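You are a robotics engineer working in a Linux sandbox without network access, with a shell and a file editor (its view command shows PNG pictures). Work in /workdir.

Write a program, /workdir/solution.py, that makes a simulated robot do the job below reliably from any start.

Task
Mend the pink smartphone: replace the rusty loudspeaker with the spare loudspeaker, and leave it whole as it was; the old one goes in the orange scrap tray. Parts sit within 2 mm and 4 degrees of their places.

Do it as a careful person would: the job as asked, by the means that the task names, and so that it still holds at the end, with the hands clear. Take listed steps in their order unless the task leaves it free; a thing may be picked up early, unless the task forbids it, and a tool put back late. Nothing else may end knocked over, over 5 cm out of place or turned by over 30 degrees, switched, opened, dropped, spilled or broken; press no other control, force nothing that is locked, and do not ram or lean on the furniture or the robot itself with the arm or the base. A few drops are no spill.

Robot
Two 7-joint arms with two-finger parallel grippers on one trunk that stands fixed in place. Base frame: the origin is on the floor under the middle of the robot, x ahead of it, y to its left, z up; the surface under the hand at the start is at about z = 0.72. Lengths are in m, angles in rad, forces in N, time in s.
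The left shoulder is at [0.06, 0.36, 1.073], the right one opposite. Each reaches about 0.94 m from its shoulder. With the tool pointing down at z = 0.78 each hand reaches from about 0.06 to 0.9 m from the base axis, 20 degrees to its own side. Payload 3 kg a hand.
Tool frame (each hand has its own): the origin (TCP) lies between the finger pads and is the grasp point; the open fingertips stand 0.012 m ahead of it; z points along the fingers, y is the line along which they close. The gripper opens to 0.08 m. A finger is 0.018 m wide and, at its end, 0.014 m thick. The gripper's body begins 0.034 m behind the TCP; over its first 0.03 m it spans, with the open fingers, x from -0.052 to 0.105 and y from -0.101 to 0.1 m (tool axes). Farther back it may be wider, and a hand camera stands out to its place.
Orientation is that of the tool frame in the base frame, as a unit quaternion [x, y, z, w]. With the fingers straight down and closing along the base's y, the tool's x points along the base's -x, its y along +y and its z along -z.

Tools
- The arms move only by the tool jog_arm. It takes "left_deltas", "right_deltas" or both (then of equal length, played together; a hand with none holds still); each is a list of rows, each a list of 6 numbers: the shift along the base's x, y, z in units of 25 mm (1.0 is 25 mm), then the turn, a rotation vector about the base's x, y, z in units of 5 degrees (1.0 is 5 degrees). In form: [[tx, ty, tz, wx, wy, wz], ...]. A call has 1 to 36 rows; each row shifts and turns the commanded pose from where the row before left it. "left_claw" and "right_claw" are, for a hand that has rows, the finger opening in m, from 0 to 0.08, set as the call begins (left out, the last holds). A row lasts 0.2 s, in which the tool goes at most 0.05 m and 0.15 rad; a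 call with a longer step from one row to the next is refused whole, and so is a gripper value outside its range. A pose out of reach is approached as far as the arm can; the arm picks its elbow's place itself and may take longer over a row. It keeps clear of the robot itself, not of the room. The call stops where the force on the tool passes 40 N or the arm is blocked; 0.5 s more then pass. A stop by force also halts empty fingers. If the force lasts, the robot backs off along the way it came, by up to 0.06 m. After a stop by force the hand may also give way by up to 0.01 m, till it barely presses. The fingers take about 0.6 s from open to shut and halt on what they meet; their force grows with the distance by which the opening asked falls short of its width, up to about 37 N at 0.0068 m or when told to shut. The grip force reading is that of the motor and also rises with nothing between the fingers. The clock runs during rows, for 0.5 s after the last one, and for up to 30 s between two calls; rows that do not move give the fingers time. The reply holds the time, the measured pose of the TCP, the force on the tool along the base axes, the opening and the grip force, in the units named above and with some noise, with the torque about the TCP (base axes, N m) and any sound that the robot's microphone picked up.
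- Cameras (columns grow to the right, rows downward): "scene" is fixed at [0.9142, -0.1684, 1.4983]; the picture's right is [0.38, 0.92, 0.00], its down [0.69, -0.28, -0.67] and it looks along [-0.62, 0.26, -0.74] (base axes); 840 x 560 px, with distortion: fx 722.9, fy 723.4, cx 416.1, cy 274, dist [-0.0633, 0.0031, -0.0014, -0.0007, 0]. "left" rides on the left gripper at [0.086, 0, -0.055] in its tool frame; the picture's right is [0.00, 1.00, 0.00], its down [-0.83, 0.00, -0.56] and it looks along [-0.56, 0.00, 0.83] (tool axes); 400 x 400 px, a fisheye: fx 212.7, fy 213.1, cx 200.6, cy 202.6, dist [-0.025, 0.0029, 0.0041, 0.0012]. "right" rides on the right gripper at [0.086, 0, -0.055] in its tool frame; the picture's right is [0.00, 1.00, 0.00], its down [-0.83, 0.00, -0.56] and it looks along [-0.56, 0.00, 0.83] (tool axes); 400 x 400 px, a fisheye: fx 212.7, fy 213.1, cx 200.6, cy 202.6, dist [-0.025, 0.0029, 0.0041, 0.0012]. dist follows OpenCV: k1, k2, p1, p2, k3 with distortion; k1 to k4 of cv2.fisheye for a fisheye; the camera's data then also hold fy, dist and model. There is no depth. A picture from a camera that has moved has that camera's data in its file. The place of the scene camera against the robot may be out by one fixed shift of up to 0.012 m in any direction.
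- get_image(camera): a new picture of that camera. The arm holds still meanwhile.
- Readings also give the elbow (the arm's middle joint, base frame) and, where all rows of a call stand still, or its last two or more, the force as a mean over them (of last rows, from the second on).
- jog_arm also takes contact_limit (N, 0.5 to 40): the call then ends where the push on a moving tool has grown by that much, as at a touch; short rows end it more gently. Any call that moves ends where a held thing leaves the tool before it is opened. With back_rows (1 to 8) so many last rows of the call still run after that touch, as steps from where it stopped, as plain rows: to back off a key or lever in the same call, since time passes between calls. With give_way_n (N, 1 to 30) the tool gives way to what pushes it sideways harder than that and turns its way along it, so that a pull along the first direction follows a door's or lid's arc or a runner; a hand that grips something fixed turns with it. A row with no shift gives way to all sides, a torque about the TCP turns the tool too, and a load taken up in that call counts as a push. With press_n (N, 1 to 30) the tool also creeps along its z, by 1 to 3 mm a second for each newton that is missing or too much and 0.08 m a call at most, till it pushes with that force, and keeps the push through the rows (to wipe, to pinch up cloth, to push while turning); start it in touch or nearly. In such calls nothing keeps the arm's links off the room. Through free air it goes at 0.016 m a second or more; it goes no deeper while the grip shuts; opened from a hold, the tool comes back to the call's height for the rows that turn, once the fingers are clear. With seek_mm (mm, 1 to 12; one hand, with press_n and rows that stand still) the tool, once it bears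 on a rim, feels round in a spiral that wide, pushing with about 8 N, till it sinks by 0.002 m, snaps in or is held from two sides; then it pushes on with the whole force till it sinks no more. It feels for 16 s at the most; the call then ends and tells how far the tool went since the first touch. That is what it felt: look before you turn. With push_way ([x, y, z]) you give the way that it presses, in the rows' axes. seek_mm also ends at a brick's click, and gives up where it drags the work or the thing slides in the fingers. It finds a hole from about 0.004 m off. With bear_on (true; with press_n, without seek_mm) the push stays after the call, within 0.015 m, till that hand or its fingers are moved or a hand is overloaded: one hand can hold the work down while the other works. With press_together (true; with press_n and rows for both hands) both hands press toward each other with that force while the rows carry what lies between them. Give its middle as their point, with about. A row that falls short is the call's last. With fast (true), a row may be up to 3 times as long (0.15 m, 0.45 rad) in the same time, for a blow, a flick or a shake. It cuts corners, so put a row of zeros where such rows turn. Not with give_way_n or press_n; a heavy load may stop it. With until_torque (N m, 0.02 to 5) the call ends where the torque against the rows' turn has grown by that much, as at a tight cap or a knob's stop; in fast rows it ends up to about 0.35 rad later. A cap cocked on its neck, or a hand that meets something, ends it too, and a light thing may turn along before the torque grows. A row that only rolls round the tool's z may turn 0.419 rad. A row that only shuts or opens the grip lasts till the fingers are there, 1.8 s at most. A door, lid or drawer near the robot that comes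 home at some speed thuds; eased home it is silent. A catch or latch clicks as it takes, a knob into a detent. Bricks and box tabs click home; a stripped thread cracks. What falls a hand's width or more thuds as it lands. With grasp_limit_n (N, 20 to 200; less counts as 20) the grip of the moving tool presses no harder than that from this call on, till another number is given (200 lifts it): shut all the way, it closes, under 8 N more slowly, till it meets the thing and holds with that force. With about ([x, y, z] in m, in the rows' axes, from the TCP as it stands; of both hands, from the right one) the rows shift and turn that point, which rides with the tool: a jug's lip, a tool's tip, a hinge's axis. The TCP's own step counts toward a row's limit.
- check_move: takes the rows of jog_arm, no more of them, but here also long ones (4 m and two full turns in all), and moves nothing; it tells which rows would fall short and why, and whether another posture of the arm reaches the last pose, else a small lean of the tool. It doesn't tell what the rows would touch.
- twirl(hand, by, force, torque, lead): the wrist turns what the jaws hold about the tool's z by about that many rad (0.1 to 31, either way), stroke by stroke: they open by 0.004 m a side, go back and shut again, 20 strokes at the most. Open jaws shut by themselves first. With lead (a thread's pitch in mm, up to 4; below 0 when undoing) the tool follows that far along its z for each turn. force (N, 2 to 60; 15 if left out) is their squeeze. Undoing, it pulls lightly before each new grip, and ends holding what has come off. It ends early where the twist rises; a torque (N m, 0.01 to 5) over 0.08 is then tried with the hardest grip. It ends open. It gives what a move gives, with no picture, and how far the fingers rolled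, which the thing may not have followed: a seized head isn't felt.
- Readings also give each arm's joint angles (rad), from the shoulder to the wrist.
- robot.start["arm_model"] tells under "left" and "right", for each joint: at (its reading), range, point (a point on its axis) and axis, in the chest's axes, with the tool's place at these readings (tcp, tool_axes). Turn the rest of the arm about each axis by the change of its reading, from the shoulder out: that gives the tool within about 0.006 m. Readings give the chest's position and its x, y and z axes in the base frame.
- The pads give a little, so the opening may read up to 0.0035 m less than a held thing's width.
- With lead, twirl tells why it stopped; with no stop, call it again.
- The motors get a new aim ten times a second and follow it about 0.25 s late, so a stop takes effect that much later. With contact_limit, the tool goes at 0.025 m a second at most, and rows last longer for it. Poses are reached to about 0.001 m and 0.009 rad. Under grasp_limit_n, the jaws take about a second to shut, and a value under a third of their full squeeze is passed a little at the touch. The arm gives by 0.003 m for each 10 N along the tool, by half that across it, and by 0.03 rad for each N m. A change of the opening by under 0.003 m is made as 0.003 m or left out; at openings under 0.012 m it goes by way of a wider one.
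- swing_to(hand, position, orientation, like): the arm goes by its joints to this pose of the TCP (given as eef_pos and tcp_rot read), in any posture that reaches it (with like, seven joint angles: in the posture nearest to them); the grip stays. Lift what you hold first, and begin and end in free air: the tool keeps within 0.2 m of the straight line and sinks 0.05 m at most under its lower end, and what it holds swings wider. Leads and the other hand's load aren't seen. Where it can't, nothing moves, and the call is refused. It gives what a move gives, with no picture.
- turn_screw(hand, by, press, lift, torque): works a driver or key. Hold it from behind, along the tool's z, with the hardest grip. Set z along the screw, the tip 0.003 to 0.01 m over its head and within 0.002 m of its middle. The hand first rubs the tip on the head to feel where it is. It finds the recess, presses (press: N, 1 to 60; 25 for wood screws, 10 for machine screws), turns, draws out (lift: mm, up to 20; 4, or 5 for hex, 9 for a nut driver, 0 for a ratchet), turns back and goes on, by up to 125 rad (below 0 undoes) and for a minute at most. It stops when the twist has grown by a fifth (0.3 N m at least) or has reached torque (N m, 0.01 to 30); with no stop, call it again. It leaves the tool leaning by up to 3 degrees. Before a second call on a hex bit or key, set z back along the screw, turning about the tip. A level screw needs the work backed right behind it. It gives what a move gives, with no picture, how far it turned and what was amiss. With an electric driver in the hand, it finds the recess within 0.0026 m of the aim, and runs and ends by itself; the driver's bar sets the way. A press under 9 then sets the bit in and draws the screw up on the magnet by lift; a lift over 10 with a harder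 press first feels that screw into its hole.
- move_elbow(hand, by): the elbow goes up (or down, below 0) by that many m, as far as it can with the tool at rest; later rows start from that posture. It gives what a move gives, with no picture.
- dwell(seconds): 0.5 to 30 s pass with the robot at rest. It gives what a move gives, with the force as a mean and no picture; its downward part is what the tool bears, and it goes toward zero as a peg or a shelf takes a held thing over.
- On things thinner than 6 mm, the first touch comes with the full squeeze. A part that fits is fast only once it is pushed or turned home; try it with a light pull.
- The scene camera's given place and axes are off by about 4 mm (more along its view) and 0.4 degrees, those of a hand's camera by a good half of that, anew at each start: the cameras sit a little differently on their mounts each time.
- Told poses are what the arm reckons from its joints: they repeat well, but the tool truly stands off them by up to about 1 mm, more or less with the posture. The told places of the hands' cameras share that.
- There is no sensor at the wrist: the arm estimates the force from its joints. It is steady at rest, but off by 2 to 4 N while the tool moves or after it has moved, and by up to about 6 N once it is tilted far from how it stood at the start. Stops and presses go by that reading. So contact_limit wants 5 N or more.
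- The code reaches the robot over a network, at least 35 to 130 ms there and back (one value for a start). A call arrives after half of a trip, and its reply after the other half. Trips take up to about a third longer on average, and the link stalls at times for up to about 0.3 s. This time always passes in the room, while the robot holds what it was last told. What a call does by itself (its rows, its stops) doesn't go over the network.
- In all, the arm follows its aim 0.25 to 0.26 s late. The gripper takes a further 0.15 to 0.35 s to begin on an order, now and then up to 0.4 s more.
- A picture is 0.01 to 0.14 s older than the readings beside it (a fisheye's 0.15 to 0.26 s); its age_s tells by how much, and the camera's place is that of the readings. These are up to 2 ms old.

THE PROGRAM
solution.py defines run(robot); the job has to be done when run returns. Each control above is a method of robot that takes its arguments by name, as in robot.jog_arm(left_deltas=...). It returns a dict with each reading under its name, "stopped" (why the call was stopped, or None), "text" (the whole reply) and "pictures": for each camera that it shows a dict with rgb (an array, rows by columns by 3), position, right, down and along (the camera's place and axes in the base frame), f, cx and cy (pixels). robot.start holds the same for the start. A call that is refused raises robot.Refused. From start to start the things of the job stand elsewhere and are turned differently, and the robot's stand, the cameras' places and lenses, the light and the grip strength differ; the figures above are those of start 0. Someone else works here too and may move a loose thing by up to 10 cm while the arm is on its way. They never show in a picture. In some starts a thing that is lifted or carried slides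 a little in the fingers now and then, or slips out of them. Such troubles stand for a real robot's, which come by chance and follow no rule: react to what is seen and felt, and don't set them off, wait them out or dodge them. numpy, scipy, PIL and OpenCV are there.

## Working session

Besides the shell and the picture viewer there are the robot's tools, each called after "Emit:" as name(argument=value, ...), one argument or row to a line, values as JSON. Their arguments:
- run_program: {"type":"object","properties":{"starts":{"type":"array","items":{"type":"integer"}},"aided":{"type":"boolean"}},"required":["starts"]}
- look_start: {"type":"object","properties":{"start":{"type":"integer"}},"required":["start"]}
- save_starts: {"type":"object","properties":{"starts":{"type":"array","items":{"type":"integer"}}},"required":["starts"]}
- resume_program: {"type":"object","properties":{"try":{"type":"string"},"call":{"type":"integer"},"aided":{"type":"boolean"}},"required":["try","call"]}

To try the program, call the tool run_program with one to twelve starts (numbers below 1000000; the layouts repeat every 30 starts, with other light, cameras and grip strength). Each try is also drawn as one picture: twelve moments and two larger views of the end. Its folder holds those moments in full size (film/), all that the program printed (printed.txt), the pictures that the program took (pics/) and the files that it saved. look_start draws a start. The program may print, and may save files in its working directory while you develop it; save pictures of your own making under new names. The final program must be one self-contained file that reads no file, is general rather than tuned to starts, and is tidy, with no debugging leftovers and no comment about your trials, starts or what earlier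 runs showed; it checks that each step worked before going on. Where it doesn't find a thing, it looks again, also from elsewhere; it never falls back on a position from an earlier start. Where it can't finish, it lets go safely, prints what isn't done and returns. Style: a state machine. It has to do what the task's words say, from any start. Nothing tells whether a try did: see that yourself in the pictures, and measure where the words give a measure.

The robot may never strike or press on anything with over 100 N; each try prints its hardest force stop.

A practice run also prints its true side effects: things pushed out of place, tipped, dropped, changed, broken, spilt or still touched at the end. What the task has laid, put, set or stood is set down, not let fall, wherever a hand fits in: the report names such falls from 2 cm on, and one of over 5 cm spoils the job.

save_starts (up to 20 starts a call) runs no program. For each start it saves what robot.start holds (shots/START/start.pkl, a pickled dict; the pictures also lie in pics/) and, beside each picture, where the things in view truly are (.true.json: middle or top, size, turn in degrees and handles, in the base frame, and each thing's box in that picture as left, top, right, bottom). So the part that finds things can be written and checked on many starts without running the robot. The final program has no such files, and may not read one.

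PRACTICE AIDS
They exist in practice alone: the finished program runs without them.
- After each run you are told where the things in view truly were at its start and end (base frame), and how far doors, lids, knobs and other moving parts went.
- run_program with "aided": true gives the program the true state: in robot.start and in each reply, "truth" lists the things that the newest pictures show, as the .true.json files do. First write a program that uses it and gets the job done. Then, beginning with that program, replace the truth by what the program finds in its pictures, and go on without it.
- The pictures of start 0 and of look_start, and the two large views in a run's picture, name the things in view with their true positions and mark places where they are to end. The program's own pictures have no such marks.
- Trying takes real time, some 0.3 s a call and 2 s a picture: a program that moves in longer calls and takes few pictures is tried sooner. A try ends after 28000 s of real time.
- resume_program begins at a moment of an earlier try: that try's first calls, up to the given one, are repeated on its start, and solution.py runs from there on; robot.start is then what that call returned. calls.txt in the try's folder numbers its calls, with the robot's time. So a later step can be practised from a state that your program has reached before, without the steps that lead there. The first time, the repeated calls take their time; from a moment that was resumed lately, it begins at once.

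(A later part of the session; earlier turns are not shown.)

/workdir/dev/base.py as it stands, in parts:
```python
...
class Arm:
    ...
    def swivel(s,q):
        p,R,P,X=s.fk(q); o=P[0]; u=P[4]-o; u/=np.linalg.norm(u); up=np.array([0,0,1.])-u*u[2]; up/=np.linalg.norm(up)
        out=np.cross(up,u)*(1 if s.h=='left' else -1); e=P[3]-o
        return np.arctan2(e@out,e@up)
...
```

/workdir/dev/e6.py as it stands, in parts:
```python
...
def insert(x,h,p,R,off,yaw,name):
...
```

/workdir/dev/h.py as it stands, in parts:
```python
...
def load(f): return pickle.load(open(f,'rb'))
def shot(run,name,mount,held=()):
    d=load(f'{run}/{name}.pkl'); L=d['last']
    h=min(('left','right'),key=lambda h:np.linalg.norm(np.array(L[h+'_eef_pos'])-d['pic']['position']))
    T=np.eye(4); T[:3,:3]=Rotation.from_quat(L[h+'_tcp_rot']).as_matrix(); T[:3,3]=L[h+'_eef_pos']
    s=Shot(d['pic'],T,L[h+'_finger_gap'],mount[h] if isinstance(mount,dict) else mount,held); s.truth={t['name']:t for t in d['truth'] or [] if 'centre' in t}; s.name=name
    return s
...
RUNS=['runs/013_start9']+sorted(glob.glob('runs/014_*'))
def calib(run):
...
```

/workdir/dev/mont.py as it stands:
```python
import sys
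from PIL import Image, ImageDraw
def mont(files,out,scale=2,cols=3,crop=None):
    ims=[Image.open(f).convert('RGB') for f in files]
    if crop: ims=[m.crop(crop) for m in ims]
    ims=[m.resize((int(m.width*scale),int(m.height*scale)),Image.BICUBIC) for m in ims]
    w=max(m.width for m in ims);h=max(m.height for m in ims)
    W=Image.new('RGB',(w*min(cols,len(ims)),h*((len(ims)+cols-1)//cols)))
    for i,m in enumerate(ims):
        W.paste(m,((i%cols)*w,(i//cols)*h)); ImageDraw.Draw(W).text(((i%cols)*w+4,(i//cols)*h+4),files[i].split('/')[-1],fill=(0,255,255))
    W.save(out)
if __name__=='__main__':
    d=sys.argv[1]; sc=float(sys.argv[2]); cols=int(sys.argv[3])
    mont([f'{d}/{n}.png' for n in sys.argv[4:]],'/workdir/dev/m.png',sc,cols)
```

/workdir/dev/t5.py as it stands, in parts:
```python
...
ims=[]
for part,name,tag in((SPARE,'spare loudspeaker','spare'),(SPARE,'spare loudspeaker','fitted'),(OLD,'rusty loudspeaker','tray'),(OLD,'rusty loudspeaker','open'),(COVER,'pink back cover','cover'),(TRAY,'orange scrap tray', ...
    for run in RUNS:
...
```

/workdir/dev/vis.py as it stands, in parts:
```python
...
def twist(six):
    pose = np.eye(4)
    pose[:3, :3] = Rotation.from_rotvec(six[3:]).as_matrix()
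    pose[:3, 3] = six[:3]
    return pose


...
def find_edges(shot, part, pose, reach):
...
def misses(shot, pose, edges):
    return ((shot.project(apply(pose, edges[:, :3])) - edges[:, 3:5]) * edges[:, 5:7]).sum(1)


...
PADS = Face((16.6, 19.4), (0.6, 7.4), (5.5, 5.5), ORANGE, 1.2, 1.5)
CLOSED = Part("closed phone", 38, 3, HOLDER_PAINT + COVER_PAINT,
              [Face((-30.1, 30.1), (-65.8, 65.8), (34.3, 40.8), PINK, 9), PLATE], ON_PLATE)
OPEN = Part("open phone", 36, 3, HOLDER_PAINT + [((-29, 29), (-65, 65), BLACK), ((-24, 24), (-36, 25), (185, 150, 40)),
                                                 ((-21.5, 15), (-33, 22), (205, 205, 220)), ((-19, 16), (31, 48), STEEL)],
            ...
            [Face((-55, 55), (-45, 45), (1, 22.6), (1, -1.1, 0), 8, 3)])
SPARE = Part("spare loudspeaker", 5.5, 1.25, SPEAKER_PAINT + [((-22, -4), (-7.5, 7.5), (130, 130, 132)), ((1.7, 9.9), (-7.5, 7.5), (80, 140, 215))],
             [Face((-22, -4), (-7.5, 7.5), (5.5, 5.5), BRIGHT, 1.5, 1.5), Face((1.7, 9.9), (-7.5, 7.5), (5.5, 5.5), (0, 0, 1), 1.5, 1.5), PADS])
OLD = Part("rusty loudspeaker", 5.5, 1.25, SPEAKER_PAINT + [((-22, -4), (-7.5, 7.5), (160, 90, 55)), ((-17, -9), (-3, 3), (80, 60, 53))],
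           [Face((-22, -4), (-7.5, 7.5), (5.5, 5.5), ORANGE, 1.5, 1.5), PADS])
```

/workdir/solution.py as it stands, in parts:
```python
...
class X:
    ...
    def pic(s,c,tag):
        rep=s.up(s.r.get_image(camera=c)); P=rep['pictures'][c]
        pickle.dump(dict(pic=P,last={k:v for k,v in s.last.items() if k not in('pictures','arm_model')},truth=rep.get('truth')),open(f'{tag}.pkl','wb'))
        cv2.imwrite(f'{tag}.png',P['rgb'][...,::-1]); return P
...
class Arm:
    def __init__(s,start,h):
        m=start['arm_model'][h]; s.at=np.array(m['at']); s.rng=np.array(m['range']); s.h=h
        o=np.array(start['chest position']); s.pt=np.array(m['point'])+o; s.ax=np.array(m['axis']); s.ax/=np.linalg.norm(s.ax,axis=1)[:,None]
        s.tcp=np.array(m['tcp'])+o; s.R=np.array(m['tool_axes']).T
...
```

View /workdir/start0/pics/000_scene.png

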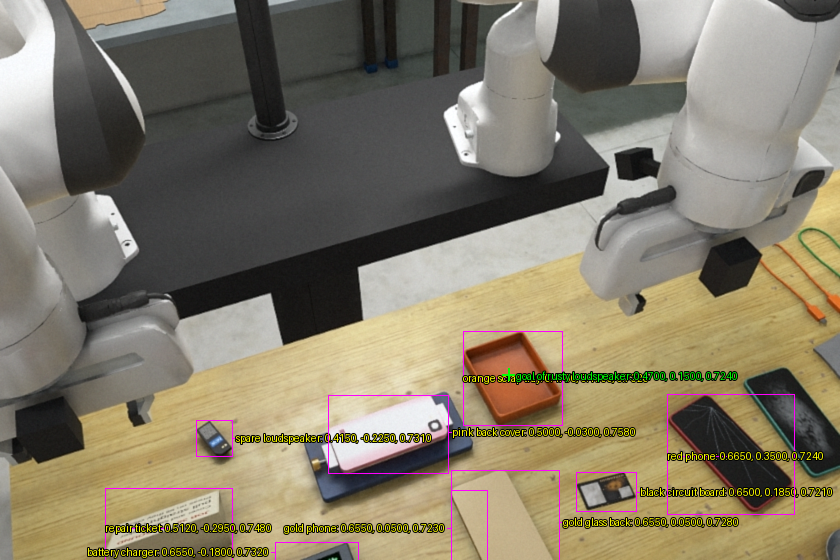

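```bash
cd /workdir; python3 dev/mont.py runs/014_start13 1 5 right_survey left_survey right_cal0 left_cal1 left_cal3 prehold_r pregrip cover_hover1 laid prehold_l open_a open_b old_hover tray_a spare_a spare_hover loose_b fitted_b cover_far cover_hover2; cat runs/014_start13/log.txt | cut -c1-330
```

```text
[ 0.55  -0.13   0.758]
[ 0.55  -0.13   0.758]
hold           t=62.5 p=[ 0.5503 -0.1981  0.7485] e=[ 90.  -19.7   0. ] F=[-4.2, -0.4, 19.3] T=[-0.24, 0.28, -0.01] gap=0.068 g=0.0 stop=None []
  take gap 0.0593 33.1 at [0.  0.2 0.6] [(4, 0.0, None), (9, 0.0, None), (13, 0.0, None), (1, 7.9, None)] ['heard: pop'] gap 0.0593
laid           t=89.5 p=[0.5509 0.2016 0.7422] e=[-90.1  -19.95   0.1 ] F=[-0.2, 1.9, 0.9] T=[-0.05, -0.29, -0.04] gap=0.0 g=25.3 stop=None ['']
hold           t=111.2 p=[ 0.5498 -0.0879  0.7489] e=[-90.25 -20.03   0.04] F=[-2.6, 1.9, 13.7] T=[0.33, 0.08, 0.01] gap=0.068 g=0.8 stop=None []
  take gap 0.0488 32.9 at [0.  0.  0.2] [(6, 0.0, None), (11, 0.0, None), (2, 6.2, None)] ['heard: pop'] gap 0.0488
in tray        t=140.5 p=[0.5207 0.0489 0.7385] e=[89.92  0.    0.16] F=[0.1, 1.9, 3.1] T=[-0.37, 0.06, -0.07] gap=0.0488 g=32.9 stop=None ['']
spare          t=158.9 p=[ 0.4753 -0.2816  0.7418] e=[77.18 -0.07  0.09] F=[1.8, 3.2, 0.9] T=[-0.29, 0.18, 0.16] gap=0.0488 g=33.2 stop=None ['']
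touch          t=164.9 p=[ 0.5503 -0.1824  0.7714] e=[90.   -0.08  0.24] F=[1.0, 3.3, -0.2] T=[-0.34, 0.09, 0.06] gap=0.0488 g=33.2 stop=None ['']
  fingertip 0.0
push touch [-0.1 -2.2  1.7] [(6, 1.6, None), (9, 1.5, None), (12, 1.5, None), (17, 1.4, None), (20, 1.4, None), (25, 1.3, None), (28, 1.2, None), (31, 0.3, None)] ['heard: snap'] end [-0.5 -2.5  0.3] [-8.5, -3.3, 30.9]
{'name': 'pink back cover', 'centre': [0.553, 0.2, 0.724], 'size': [0.132, 0.06, 0.007], 'yaw': -90.0, 'tilt': 0, 'foot_top_z': [0.72, 0.727]}
cover          t=209.0 p=[0.553  0.2023 0.7348] e=[-90.07 -19.79  -0.07] F=[0.9, -1.7, 3.2] T=[0.17, 0.13, -0.02] gap=0.0593 g=32.9 stop=None ['']
touch          t=217.2 p=[ 0.5501 -0.1272  0.7704] e=[-90.07 -19.79  -0.07] F=[0.1, -0.2, 3.7] T=[0.19, 0.18, -0.27] gap=0.0593 g=33.3 stop=None ['']
  fingertip 0.0
push touch [-0.3  0.5  2.6] [(8, 2.5, None), (9, 2.5, None), (11, 2.4, None), (15, 2.3, None), (17, 2.3, None), (21, 2.2, None), (24, 2.2, None), (28, 2.0, None), (29, 1.2, None)] ['heard: snap'] end [-0.3  0.6  1.2] [-7.3, 7.9, 28.7]
```

View /workdir/dev/m.png

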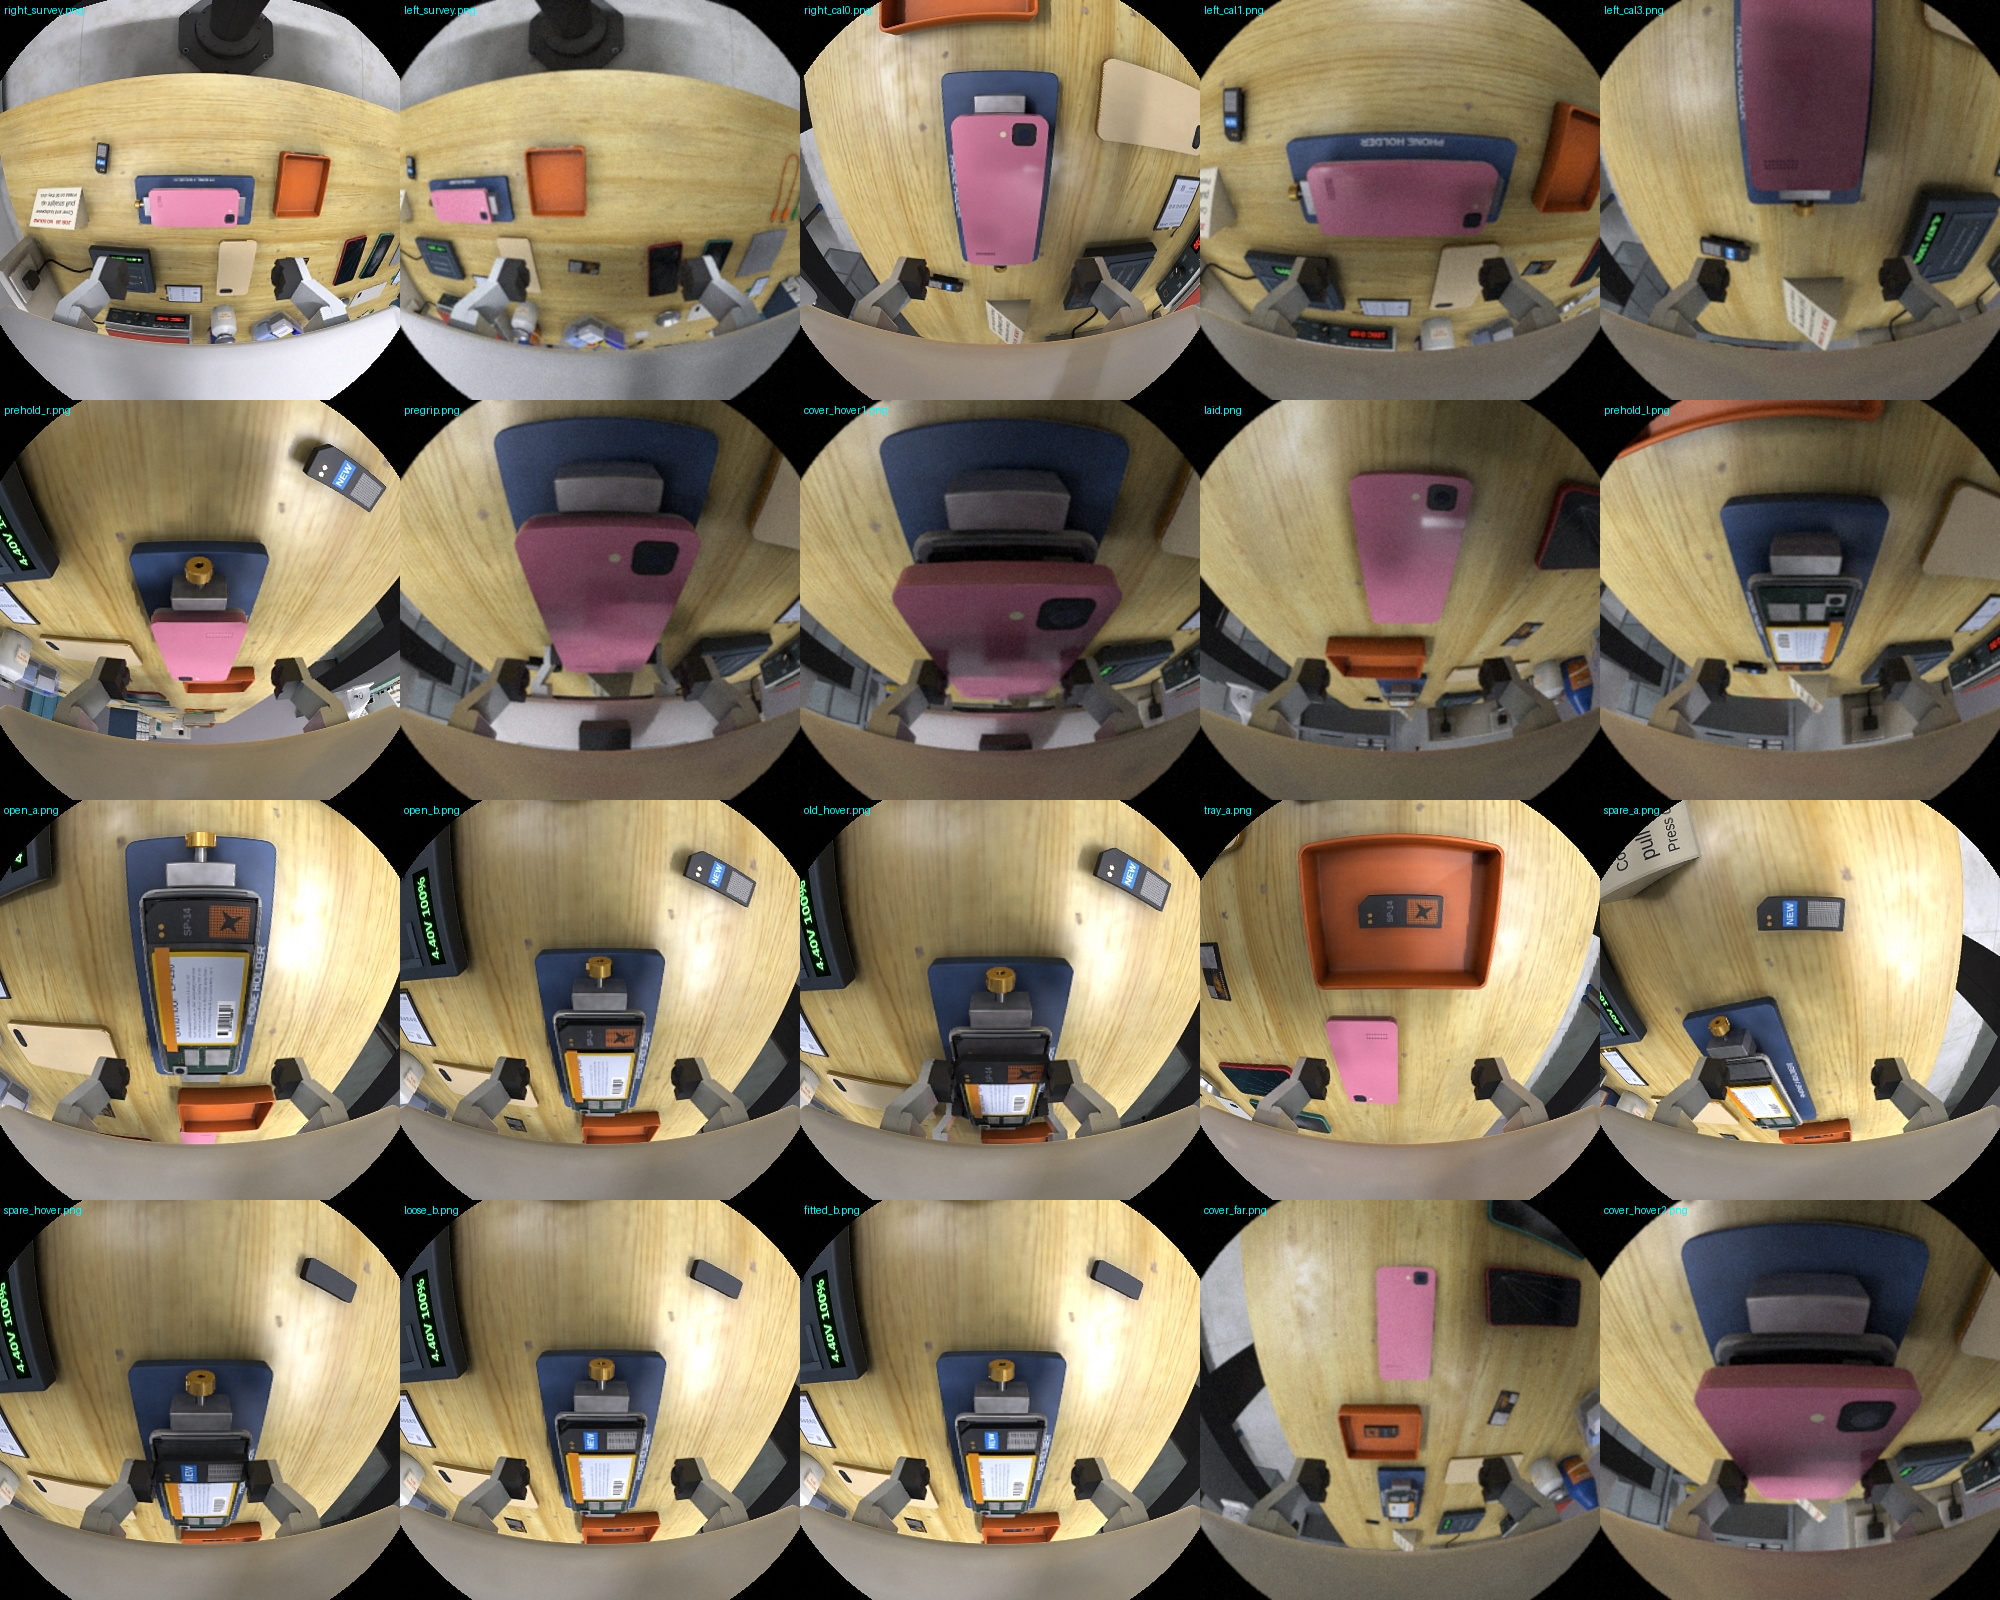

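```bash
cd /workdir; grep -rhoE "heard: [a-z, ]+" runs/*/log.txt runs/*/printed.txt 2>/dev/null | sort | uniq -c; grep -rhoE "(stop=|, ')[A-Za-z][^\[]{20,200}" runs/*/log.txt runs/*/printed.txt 2>/dev/null | sed -E 's/[0-9.]+/N/g' | cut -c1-200 | sort | uniq -c | sort -rn | head -12; head -c 1500 runs/014_start16/calls.txt; cat runs/014_start16/log.txt | cut -c1-250 | head -8
python3 - <<'E'
import pickle,sys,numpy as np,glob
sys.path.insert(0,'dev'); from base import *
st=pickle.load(open('shots/0/start.pkl','rb'))
print(st['arm_model']['left']['range'])
for run in ['runs/014_start13','runs/014_start6','runs/014_start0','runs/013_start9']:
  for tag in ['left_survey','left_cal0','left_cal2','cover_hover1','old_hover','spare_b','cover_far']:
    L=pickle.load(open(f'{run}/{tag}.pkl','rb'))['last']
    print(run[9:],tag,*[(np.round(L[h+'_eef_pos'][:2],2).tolist(),np.round(L[h+'_joint angles'],1).tolist(),round(np.degrees(Arm(st,h).swivel(L[h+'_joint angles'])))) for h in('left','right')])
E
```

```text
     45 heard: pop
     24 heard: snap
      1 heard: snap, snap
     50 , 'yaw': -N, 'tilt': N, 'foot_top_z': 
     14 stop=stopped in row N (left hand): the force on the tool changed by as much as was asked; the commanded pose now lies on the row's line, as far along as the tool got 
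      8 stop=stopped in row N (right hand): the force on the tool changed by as much as was asked; the commanded pose now lies on the row's line, as far along as the tool got 
      6 , 'yaw': N, 'tilt': N, 'foot_top_z': 
      6 , 'stops so far: N, the hardest at N N']
      4 , 'now': -N, 'shut_open': 
      3 , 'stopped in row N (right hand): the force on the tool passed its limit at N N (the readings are from after the stop); the commanded pose is now the measured one')] 
      3 , 'moves': 'slides', 'axis': 
      2 stop=stopped in row N (right hand): the force on the tool passed its limit at N N (the readings are from after the stop); the commanded pose is now the measured one 
      2 , 'text', 'time', 'left_eef_pos', 'left_tcp_rot', 'left_force', 'left_torque', 'left_finger_gap', 'left_gripper_force', 'left_joint angles', 'left_elbow', 'right_eef_pos', 'right_tcp_rot', 'right_forc
      2 , 'stopped in row N (right hand): the force on the tool passed its limit at N N (the readings are from after the stop); the commanded pose is now the measured one']
      2 , 'stopped in row N (left hand): it sank and bears again, or is held from two sides; the commanded pose is now the measured one'] 
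1 1.3 s jog_arm
2 3.8 s swing_to
3 4.6 s jog_arm
4 7.0 s swing_to
5 11.9 s swing_to
6 12.0 s get_image
7 15.3 s jog_arm
8 15.4 s get_image
9 18.6 s jog_arm
10 18.7 s get_image
11 21.9 s jog_arm
12 22.0 s get_image
13 23.5 s jog_arm
14 23.6 s get_image
15 24.8 s jog_arm
16 27.8 s swing_to
17 32.8 s swing_to
18 32.9 s get_image
19 36.1 s jog_arm
20 36.2 s get_image
21 39.5 s jog_arm
22 39.6 s get_image
23 42.8 s jog_arm
24 42.9 s get_image
25 44.3 s jog_arm
26 44.4 s get_image
27 45.4 s jog_arm
28 49.1 s swing_to
29 53.9 s swing_to
30 55.5 s jog_arm
31 55.6 s get_image
32 56.8 s jog_arm
33 59.3 s jog_arm
34 61.1 s jog_arm
35 62.7 s jog_arm
36 64.3 s jog_arm
37 65.3 s jog_arm
38 65.4 s get_image
39 67.4 s jog_arm
40 68.4 s jog_arm
41 69.6 s jog_arm
42 71.8 s jog_arm
43 72.8 s jog_arm
44 73.8 s jog_arm
45 75.6 s jog_arm
46 76.8 s jog_arm
47 76.9 s get_image
48 78.3 s jog_arm
49 80.1 s jog_arm
50 81.5 s jog_arm
51 82.9 s jog_arm
52 84.7 s jog_arm
53 86.1 s jog_arm
54 87.1 s jog_arm
55 89.3 s jog_arm
56 91.3 s jog_arm
57 91.4 s get_image
58 92.6 s jog_arm
59 92.7 s get_image
60 94.3 s jog_arm
61 95.7 s jog_arm
62 97.1 s jog_arm
63 97.2 s get_image
64 98.4 s jog_arm
65 98.5 s get_image
66 99.5 s jog_arm
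67 101.2 s jog_arm
68 103.6 s jog_arm
69 105.5 s jog_arm
70 107.2 s jog_arm
71 108.2 s jog_arm
72 110.2 s jog_arm
73 111.2 s jog_arm
74 112.4 s jog_arm
75 114.6 s jog_arm
76 115.6 s jog_arm
77 117.3 s jog_arm
78 119.5 s jog_arm
79 119.6 s get_image
80 121.0 s jog_arm
81 123.0 s jog_a[0.5   0.02  0.758]
[0.5   0.02  0.758]
hold           t=62.7 p=[ 0.5    -0.0478  0.7486] e=[ 90.32 -19.96   0.03] F=[-0.5, -1.2, 20.1] T=[-0.42, 0.04, -0.11] gap=0.0681 g=0.9 stop=None []
  take gap 0.0596 34.8 at [0.2 0.  0.5] [(3, 0.0, None), (10, 0.0, None), (1, 5.0, None)] ['heard: pop'] gap 0.0596
laid           t=87.1 p=[0.5005 0.125  0.7698] e=[-90.09 -20.2    0.51] F=[-0.5, 0.3, 3.7] T=[0.0, 0.07, 0.14] gap=0.0 g=26.8 stop=None ['']
hold           t=107.2 p=[0.501  0.0614 0.7485] e=[-90.   -20.04   0.  ] F=[-3.8, 2.6, 15.6] T=[-0.04, -0.27, 0.3] gap=0.0681 g=0.1 stop=None ['stops so far: 1, the hardest at 54 N']
  take gap 0.0488 35.0 at [-0.4  0.1  0.2] [(5, 0.0, None), (0, 2.7, None)] ['heard: pop'] gap 0.0488
in tray        t=138.0 p=[0.4705 0.2007 0.7387] e=[89.84  0.    0.16] F=[0.7, 1.9, 0.9] T=[-0.36, -0.07, 0.0] gap=0.0488 g=35.4 stop=None ['']
[[-2.86234, 2.86234], [-1.72788, 1.72788], [-2.86234, 2.86234], [0.10472, 3.03687], [-2.86234, 2.86234], [-0.57596, 3.12414], [-3.64774, 2.07694]]
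start13 left_survey ([0.49, 0.12], [-1.0, 0.7, 1.6, 2.2, -0.7, 1.2, 1.0], 42) ([0.38, -0.48], [0.5, -0.9, -0.9, 2.8, -0.7, 1.1, 0.2], 42)
start13 left_cal0 ([0.55, -0.13], [1.2, 0.8, -0.5, 1.6, 0.5, 0.9, 2.1], -21) ([0.38, -0.48], [0.5, -0.9, -0.9, 2.8, -0.7, 1.1, 0.2], 42)
start13 left_cal2 ([0.55, -0.13], [0.7, 0.7, 0.1, 1.6, -0.1, 0.8, -0.8], 2) ([0.38, -0.48], [0.5, -0.9, -0.9, 2.8, -0.7, 1.1, 0.2], 42)
start13 cover_hover1 ([0.55, -0.13], [-0.0, 1.1, 0.9, 1.7, -0.9, 0.5, -0.4], 44) ([0.55, -0.2], [-0.8, 0.9, 0.8, 2.3, -0.9, 0.4, -0.8], 39)
start13 old_hover ([0.55, -0.09], [-0.1, 1.1, 0.8, 1.8, -0.9, 0.5, -0.4], 42) ([0.55, -0.18], [-0.6, 0.7, 0.8, 2.2, -1.0, 0.6, -0.6], 30)
start13 spare_b ([0.38, 0.48], [0.5, -0.9, -0.9, 2.8, -0.7, 1.1, 0.2], 42) ([0.48, -0.28], [-0.9, 0.5, 0.9, 2.6, -1.0, 0.5, -0.5], 22)
start13 cover_far ([0.55, 0.17], [-0.9, 0.8, 1.3, 2.2, -1.0, 1.0, -0.6], 42) ([0.38, -0.48], [0.5, -0.9, -0.9, 2.8, -0.7, 1.1, 0.2], 42)
start6 left_survey ([0.49, 0.12], [-1.0, 0.7, 1.6, 2.2, -0.7, 1.2, 1.0], 42) ([0.38, -0.48], [0.5, -0.9, -0.9, 2.8, -0.7, 1.1, 0.2], 42)
start6 left_cal0 ([0.4, 0.07], [1.2, 0.2, -0.5, 2.6, 0.3, 0.4, 2.1], -6) ([0.38, -0.48], [0.5, -0.9, -0.9, 2.8, -0.7, 1.1, 0.2], 42)
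start6 left_cal2 ([0.4, 0.07], [0.6, 0.2, 0.1, 2.6, -0.0, 0.4, -0.8], 1) ([0.38, -0.48], [0.5, -0.9, -0.9, 2.8, -0.7, 1.1, 0.2], 42)
start6 cover_hover1 ([0.4, 0.07], [-0.3, 0.6, 0.7, 2.5, -1.2, 0.0, -0.2], 23) ([0.4, 0.0], [-0.3, 0.9, 0.8, 2.3, -1.5, 0.2, 0.2], 36)
start6 old_hover ([0.4, 0.11], [-0.1, 0.6, 0.4, 2.6, -0.9, -0.1, -0.4], 15) ([0.4, 0.02], [-0.1, 0.8, 0.9, 2.3, -1.1, 0.7, -0.0], 33)
start6 spare_b ([0.38, 0.48], [0.5, -0.9, -0.9, 2.8, -0.7, 1.1, 0.2], 41) ([0.35, -0.1], [-0.5, 0.5, 1.0, 2.6, -1.1, 0.4, 0.0], 23)
start6 cover_far ([0.4, 0.37], [-2.0, 0.8, 1.8, 2.8, -1.1, 0.9, -0.9], 45) ([0.38, -0.48], [0.5, -0.9, -0.9, 2.8, -0.7, 1.1, 0.2], 42)
start0 left_survey ([0.49, 0.12], [-1.0, 0.7, 1.6, 2.2, -0.7, 1.2, 1.0], 42) ([0.38, -0.48], [0.5, -0.9, -0.9, 2.8, -0.7, 1.1, 0.2], 41)
start0 left_cal0 ([0.5, -0.03], [1.1, 0.5, -0.4, 2.1, 0.3, 0.6, 2.1], -11) ([0.38, -0.48], [0.5, -0.9, -0.9, 2.8, -0.7, 1.1, 0.2], 41)
start0 left_cal2 ([0.5, -0.03], [0.6, 0.5, 0.2, 2.1, -0.1, 0.6, -0.7], 4) ([0.38, -0.48], [0.5, -0.9, -0.9, 2.8, -0.7, 1.1, 0.2], 41)
start0 cover_hover1 ([0.5, -0.03], [-0.3, 0.9, 0.9, 2.1, -1.0, 0.4, -0.3], 39) ([0.5, -0.1], [-0.5, 0.9, 0.8, 2.3, -1.1, 0.3, -0.5], 36)
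start0 old_hover ([0.5, 0.01], [-0.3, 0.9, 0.8, 2.1, -1.0, 0.3, -0.3], 35) ([0.5, -0.08], [-0.4, 0.7, 0.9, 2.2, -1.0, 0.6, -0.3], 31)
start0 spare_b ([0.38, 0.48], [0.5, -0.9, -0.9, 2.8, -0.7, 1.1, 0.2], 41) ([0.41, -0.23], [-0.9, 0.5, 1.0, 2.7, -1.1, 0.5, -0.8], 24)
start0 cover_far ([0.5, 0.27], [-1.4, 0.8, 1.5, 2.5, -1.0, 0.9, -0.7], 43) ([0.38, -0.48], [0.5, -0.9, -0.9, 2.8, -0.7, 1.1, 0.2], 42)
start9 left_survey ([0.49, 0.12], [-1.0, 0.7, 1.6, 2.2, -0.7, 1.2, 1.0], 42) ([0.38, -0.48], [0.5, -0.9, -0.9, 2.8, -0.7, 1.1, 0.2], 42)
start9 left_cal0 ([0.55, -0.03], [0.9, 0.6, -0.3, 1.9, 0.3, 0.7, 2.1], -9) ([0.38, -0.48], [0.5, -0.9, -0.9, 2.8, -0.7, 1.1, 0.2], 42)
start9 left_cal2 ([0.55, -0.03], [0.4, 0.6, 0.3, 1.9, -0.2, 0.7, -0.7], 8) ([0.38, -0.48], [0.5, -0.9, -0.9, 2.8, -0.7, 1.1, 0.2], 42)
start9 cover_hover1 ([0.55, -0.03], [-0.3, 1.0, 0.9, 2.0, -0.9, 0.4, -0.4], 41) ([0.55, -0.1], [-0.5, 1.0, 0.8, 2.1, -1.0, 0.4, -0.6], 40)
start9 old_hover ([0.55, 0.01], [-0.3, 1.0, 0.8, 2.0, -0.9, 0.4, -0.5], 39) ([0.55, -0.08], [-0.3, 0.8, 0.8, 2.1, -1.0, 0.7, -0.4], 33)
start9 spare_b ([0.38, 0.48], [0.5, -0.8, -0.9, 2.8, -0.7, 1.1, 0.2], 41) ([0.46, -0.22], [-0.7, 0.5, 0.9, 2.6, -0.9, 0.4, -0.2], 20)
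start9 cover_far ([0.55, 0.27], [-1.2, 0.8, 1.4, 2.3, -1.0, 0.9, -0.7], 43) ([0.38, -0.48], [0.5, -0.9, -0.9, 2.8, -0.7, 1.1, 0.2], 41)
```

```bash
cd /workdir; cat > dev/t7.py <<'E'
from h import *
from scipy.sparse import lil_matrix
G=[]
for run in RUNS:
    m,H=calib(run)
    for h in('left','right'):
        tags=[f'{h}_cal{k}' for k in range(4)]+(['prehold_r'] if h=='right' else [])
        S=[shot(run,t,m) for t in tags]; E=[find_edges(s,CLOSED,H[h],3) for s in S]
        G.append((m[h],H[h],S,[e[e[:,7]>.5] for e in E]))
def model(P,d):
    P=P.copy(); plate=P[:,2]<0.02; 
    for k,(sel,hx,hy,zm) in enumerate(((plate,.042,.095,.007),(~plate,.0301,.0658,.038))):
        q=d[4*k:4*k+4]*1e-3
        P[sel&(abs(P[:,0])>hx-1e-5),0]*=1+q[0]/hx
        P[sel&(abs(P[:,1])>hy-1e-5),1]*=1+q[1]/hy
        top=P[:,2]>zm; P[sel&top,2]+=q[2]; P[sel&~top,2]+=q[3]
    P[plate,1]+=d[8]*1e-3; return P
def res(v,prior):
    out=[]
    for i,(mt,H,S,E) in enumerate(G):
        w=v[9+9*i:18+9*i]*1e-3; mt[:]=w[:6]; Q=H@twist([w[6],w[7],0,0,0,w[8]])
        for s,e in zip(S,E):
            e=e.copy(); e[:,:3]=model(e[:,:3],v[:9]); out.append(misses(s,Q,e))
        out.append(w[:6]*150)
    return np.concatenate(out+[v[:9]*prior])
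v0=np.r_[np.zeros(9),np.concatenate([np.r_[g[0]*1e3,0,0,0] for g in G])]
n=[sum(map(len,g[3]))+6 for g in G]; J=lil_matrix((sum(n)+9,len(v0))); J[:,:9]=1; o=0
for i,k in enumerate(n): J[o:o+k,9+9*i:18+9*i]=1; o+=k
for prior in(np.full(9,1e3),np.array([0,0,0,0,0,0,1e3,0,0.]),np.zeros(9)):
    r=least_squares(res,v0,args=(prior,),jac_sparsity=J,loss='cauchy',f_scale=.5,max_nfev=25,x_scale='jac')
    M=r.x[9:].reshape(-1,9)
    print(r.x[:9].round(2),'cost',round(r.cost,1),'mount mean',M[:,:6].mean(0).round(1),'sd',M[:,:6].std(0).round(1))
E
time python3 dev/t7.py
```

```text
[-0. -0.  0.  0.  0. -0. -0. -0. -0.] cost 728.6 mount mean [-0.   0.2 -1.1 -0.1  5.1 -3.2] sd [1.3 1.6 2.8 2.6 2.9 3.2]
[-0.02 -0.04  0.05  0.95  0.01 -0.03  0.   -0.07 -0.07] cost 681.8 mount mean [ 0.   0.3 -1.  -0.3  5.  -3.2] sd [1.3 1.6 2.8 2.6 2.9 3.1]
[-0.02 -0.04  0.05  0.96  0.   -0.04  0.03 -0.07 -0.07] cost 681.6 mount mean [ 0.   0.3 -1.  -0.3  5.  -3.2] sd [1.3 1.6 2.8 2.6 2.9 3.1]
real	0m21.723s
user	0m28.979s
sys	0m0.232s
```

```bash
mkdir -p /workdir/src; cd /workdir; cat > src/main.py <<'E'
"""Mend the pink phone: cover off, rusty loudspeaker to the scrap tray, spare in, cover on.

The job is a state machine (see Job.states). Things are found with the hand cameras, which
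are first calibrated on the phone. One hand steadies the phone's holder while the other
pulls a piece out of its clips. Each step is checked by sight, by the finger gap and by the
sound of the clips; a step that fails leads to a state that looks again and recovers.

Poses are 4 x 4 matrices in metres. A thing's origin is the middle of its underside. A
hand's origin is its TCP; its z points up the fingers and its x away from its camera.
"""
import re
from collections import Counter, namedtuple

import cv2
import numpy as np
from numpy.linalg import inv, norm
from scipy.optimize import least_squares
from scipy.spatial.transform import Rotation

MM = 0.001
BENCH = 0.72


class Setback(Exception):
    """A step did not work; the state machine decides what to do about it."""


# ---------------------------------------------------------------- geometry

def frame(position=(0, 0, 0), yaw=0.0, pitch=0.0):
    pose = np.eye(4)
    pose[:3, :3] = Rotation.from_euler("ZY", [yaw, pitch], degrees=True).as_matrix()
    pose[:3, 3] = position
    return pose


def twist(six):
    """The pose made of a shift and a rotation vector."""
    pose = frame(six[:3])
    pose[:3, :3] = Rotation.from_rotvec(six[3:]).as_matrix()
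    return pose


def apply(pose, points):
    return np.asarray(points) @ pose[:3, :3].T + pose[:3, 3]


def raised(pose, by):
    return frame((0, 0, by)) @ pose


def at_height(pose, z):
    return raised(pose, z - pose[2, 3])


def wrap(degrees):
    return (degrees + 180) % 360 - 180


def yaw_of(pose):
    return np.degrees(np.arctan2(pose[1, 0], pose[0, 0]))


def tilt_of(pose):
    return np.degrees(np.arccos(np.clip(pose[2, 2], -1, 1)))


def levelled(pose):
    return frame(pose[:3, 3], yaw_of(pose))


def facing(pose, yaw):
    """The pose or its half turn, whichever is nearer to this yaw."""
    return pose if abs(wrap(yaw_of(pose) - yaw)) <= 90 else pose @ frame(yaw=180)


def near(a, b, distance, degrees):
    between = inv(a) @ b
    return (norm(between[:3, 3]) < distance
            and np.degrees(Rotation.from_matrix(between[:3, :3]).magnitude()) < degrees)


def blocked(eye, points, boxes):
    """Which points are hidden from the eye by the boxes (pairs of corners in mm)."""
    hidden = np.zeros(points.shape[:-1], bool)
    for low, high in np.array(boxes, float).reshape(-1, 2, 3) * MM:
        a, b = ((corner - eye) / (points - eye + 1e-12) for corner in (low, high))
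        enter, leave = np.minimum(a, b).max(-1), np.maximum(a, b).min(-1)
        hidden |= (enter < leave) & (enter < 1) & (leave > 0)
    return hidden


# ---------------------------------------------------------------- what the things look like

WOOD, BLACK, STEEL, GOLD = (200, 175, 105), (50, 50, 53), (170, 170, 170), (170, 130, 60)
ANY_GROUND = (170, 150, 100)
OPPONENT = np.array([[0.2, 0.2, 0.2], [1.0, -1.0, 0.0], [0.35, 0.35, -0.7]], np.float32).T


class Face:
    """The outline of a block or a printed patch (mm); `key` weighs RGB so that it stands out."""

    def __init__(self, x, y, z, key, corner=1.5, spacing=1.5):
        self.z, self.key = np.array(z) * MM, np.array(key, np.float32)
        rims = []
        for axis, (ends, span) in enumerate(((x, y), (y, x))):
            count = max(3, int((span[1] - span[0] - 2 * corner) / spacing) + 1)
            for end, sign in zip(ends, (-1, 1)):
                rim = np.zeros((count, 6))
                rim[:, axis], rim[:, 3 + axis] = end * MM, sign
                rim[:, 1 - axis] = np.linspace(span[0] + corner, span[1] - corner, count) * MM
                rims.append(rim)
        self.points, self.normals = np.hsplit(np.vstack(rims), 2)


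class Thing:
    """A rough painting from above to search for, and faces to measure the pose by (mm).

    `shades` are boxes that hide parts of the last face. `dark_spot` tells the two ends
    apart. A `loose` thing may lie at any height and tilt; others stand flat on the bench.
    """

    def __init__(self, name, top, grain, paint, faces, shades=(), dark_spot=None, loose=False):
        self.name, self.top, self.grain = name, top * MM, grain * MM
        self.faces, self.shades, self.dark_spot, self.loose = faces, shades, dark_spot, loose
        (_, half_x), (_, half_y), ground = paint[0]
        self.radius = np.hypot(half_x, half_y) * MM
        x, y = np.meshgrid(*(np.arange(-(h // grain), h // grain + 1) * grain for h in (half_x, half_y)))
        picture = np.full((*x.shape, 3), ground, np.float32)
        for (x0, x1), (y0, y1), colour in paint[1:]:
            share = (np.clip(np.minimum(x - x0, x1 - x) / grain + 0.5, 0, 1)
                     * np.clip(np.minimum(y - y0, y1 - y) / grain + 0.5, 0, 1))
            picture += (colour - picture) * share[..., None]
        self.template = cv2.GaussianBlur(picture, (0, 0), 0.8) @ OPPONENT


BRIGHT_KEY, BLUE_KEY, PINK_KEY = (0.33, 0.33, 0.33), (0, 0, 1), (1, -1.5, 0.5)
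RUST_KEY, ORANGE_KEY, NAVY_KEY = (1, -0.4, -0.6), (1, -1.1, 0), (-0.7, -0.3, 0.4)

PLATE = Face((-42, 42), (-95, 95), (3.1, 12), NAVY_KEY, 7, 2)
ON_PLATE = [((-31.5, -68, 28), (31.5, 68, 42)), ((-17, -81, 12), (17, 81, 34)), ((-9, -99, 15), (9, -80, 36))]
HOLDER_PAINT = [((-54, 54), (-107, 107), WOOD), ((-38, 38), (-87, 87), (62, 80, 115)), ((-15, 15), (-78, 78), STEEL)]
COVER_PAINT = [((-30, 30), (-66, 66), (205, 115, 155)), ((9, 23), (45, 59), BLACK)]
INNARDS_PAINT = [((-29, 29), (-65, 65), BLACK), ((-24, 24), (-36, 25), (185, 150, 40)),
                 ((-21.5, 15), (-33, 22), (205, 205, 220)), ((-19, 16), (31, 48), STEEL)]
SPEAKER_PAINT = [((-29, 29), (-14, 14), ANY_GROUND), ((-25, 25), (-10, 10), BLACK), ((16.6, 19.4), (0.6, 7.4), GOLD)]
GRILLE, LABEL = ((-22, -4), (-7.5, 7.5)), ((1.7, 9.9), (-7.5, 7.5))
CONTACTS = Face((16.6, 19.4), (0.6, 7.4), (5.5, 5.5), RUST_KEY, 1.2)

CLOSED_PHONE = Thing("closed phone", 38, 3, HOLDER_PAINT + COVER_PAINT,
                     [Face((-30.1, 30.1), (-65.8, 65.8), (34.3, 40.8), PINK_KEY, 9, 2), PLATE],
                     ON_PLATE, dark_spot=(16, 52, 41))
OPEN_PHONE = Thing("open phone", 36, 3, HOLDER_PAINT + INNARDS_PAINT, [PLATE], ON_PLATE)
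TRAY = Thing("scrap tray", 20, 3, [((-67, 67), (-57, 57), WOOD), ((-54, 54), (-44, 44), (190, 85, 35))],
             [Face((-55, 55), (-45, 45), (1, 22.6), ORANGE_KEY, 8, 3)])
COVER = Thing("back cover", 7, 2, [((-39, 39), (-75, 75), ANY_GROUND)] + COVER_PAINT,
              [Face((-30.1, 30.1), (-65.8, 65.8), (0.3, 6.8), PINK_KEY, 9, 2)], dark_spot=(16, 52, 7), loose=True)
SPARE = Thing("spare loudspeaker", 5.5, 1.25, SPEAKER_PAINT + [(*GRILLE, (130, 130, 132)), (*LABEL, (80, 140, 215))],
              [Face(*GRILLE, (5.5, 5.5), BRIGHT_KEY), Face(*LABEL, (5.5, 5.5), BLUE_KEY), CONTACTS], loose=True)
RUSTY = Thing("rusty loudspeaker", 5.5, 1.25,
              SPEAKER_PAINT + [(*GRILLE, (160, 90, 55)), ((-17, -9), (-3, 3), (80, 60, 53))],
              [Face(*GRILLE, (5.5, 5.5), RUST_KEY), CONTACTS], loose=True)

# How a piece of the phone is handled: its width between the fingers, its seat in the holder,
# the hand's grip on it, where the other hand steadies the holder, and which end's hand works.
Handling = namedtuple("Handling", "width seat grip brace end")
SPEAKER_HANDLING = Handling(0.050, frame((0, -0.050, 0.034)), frame((0, 0, 0.0145), 90),
                            frame((0, 0.042, 0.0285), -90, -20), -1)
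HANDLING = {SPARE: SPEAKER_HANDLING, RUSTY: SPEAKER_HANDLING,
            COVER: Handling(0.060, frame((0, 0, 0.034)), frame((0, 0.002, 0.0145), -90, -20),
                            frame((0, -0.068, 0.0285), 90, -20), 1)}


# ---------------------------------------------------------------- vision

class Shot:
    """A hand camera's picture. `mount` corrects the camera's told place."""

    def __init__(self, picture, hand_pose, gap, mount):
        self.lens, self.hand_pose, self.mount = picture, hand_pose, mount
        self.rgb = cv2.GaussianBlur(picture["rgb"].astype(np.float32), (0, 0), 0.9)
        self.told = frame(picture["position"])
        axes = np.column_stack([picture[axis] for axis in ("right", "down", "along")])
        self.told[:3, :3] = Rotation.from_matrix(axes).as_matrix()
        inner = gap / MM / 2 - 3
        self.gripper = [((-12, inner, -16), (12, inner + 24, 60)), ((-12, -inner - 24, -16), (12, -inner, 60)),
                        ((-12, -100, 19), (12, 100, 90))]

    @property
    def pose(self):
        return self.told @ twist(self.mount)

    @property
    def eye(self):
        return self.pose[:3, 3]

    def project(self, points):
        lens = self.lens
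        local = apply(inv(self.pose), points)
        across = np.hypot(local[..., 0], local[..., 1]) + 1e-12
        angle = np.arctan2(across, local[..., 2])
        scale = angle * np.polyval([*lens["dist"][::-1], 1], angle ** 2) / across
        return local[..., :2] * scale[..., None] * (lens["f"], lens["fy"]) + (lens["cx"], lens["cy"])

    def sees(self, points):
        pixels = self.project(points)
        height, width = self.rgb.shape[:2]
        inside = ((pixels > 4) & (pixels < (width - 5, height - 5))).all(-1)
        inside &= norm(pixels - (self.lens["cx"], self.lens["cy"]), axis=-1) < 0.52 * width
        to_hand = inv(self.hand_pose)
        return inside & ~blocked(apply(to_hand, self.eye), apply(to_hand, points), self.gripper)

    def sample(self, pixels):
        return cv2.remap(self.rgb, pixels.astype(np.float32), None, cv2.INTER_LINEAR,
                         borderMode=cv2.BORDER_REPLICATE)

    def top_view(self, plane, radius, grain):
        """The picture laid on the plane's x and y: points, their colours, and which are in view."""
        span = np.arange(-int(radius / grain), int(radius / grain) + 1) * grain
        points = apply(plane, np.stack(np.broadcast_arrays(span, span[:, None], 0), -1))
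        return points, self.sample(self.project(points)), self.sees(points)


def match(shot, thing, centre, radius, count=1):
    """Level poses within the radius where the picture is most like the thing's painting."""
    hits = []
    for level in BENCH + np.array((0.004, 0.02, 0.036) if thing.loose else (0,)):
        plane = frame((*centre[:2], level))
        _, colours, seen = shot.top_view(raised(plane, thing.top), radius + thing.radius, thing.grain)
        if not seen.any():
            continue
        colours[~seen] = np.median(colours[seen], axis=0)
        view, middle = colours @ OPPONENT, len(colours) // 2
        for yaw in range(0, 360, 8):
            turn = cv2.getRotationMatrix2D((middle, middle), yaw, 1)
            turned = cv2.warpAffine(view, turn, view.shape[:2], borderMode=cv2.BORDER_REPLICATE)
            scores = cv2.matchTemplate(turned, thing.template, cv2.TM_CCOEFF_NORMED)
            for _ in range(count):
                _, score, _, spot = cv2.minMaxLoc(scores)
                shift = (np.array(spot) - np.array(scores.shape[::-1]) // 2) * thing.grain
                if score > 0.35 and norm(shift) < radius:
                    hits.append((score, plane @ frame(yaw=yaw) @ frame((*shift, 0))))
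                cv2.circle(scores, spot, int(thing.radius / thing.grain), -1, -1)
    best = []
    for _, pose in sorted(hits, key=lambda hit: -hit[0]):
        if len(best) < count and all(norm((pose - other)[:2, 3]) > thing.radius for other in best):
            best.append(pose)
    return best


def triangulate(shots, poses, thing):
    """The last pose, shifted to where the lines of sight to all the poses meet."""
    across, offsets = [], []
    for shot, pose in zip(shots, poses):
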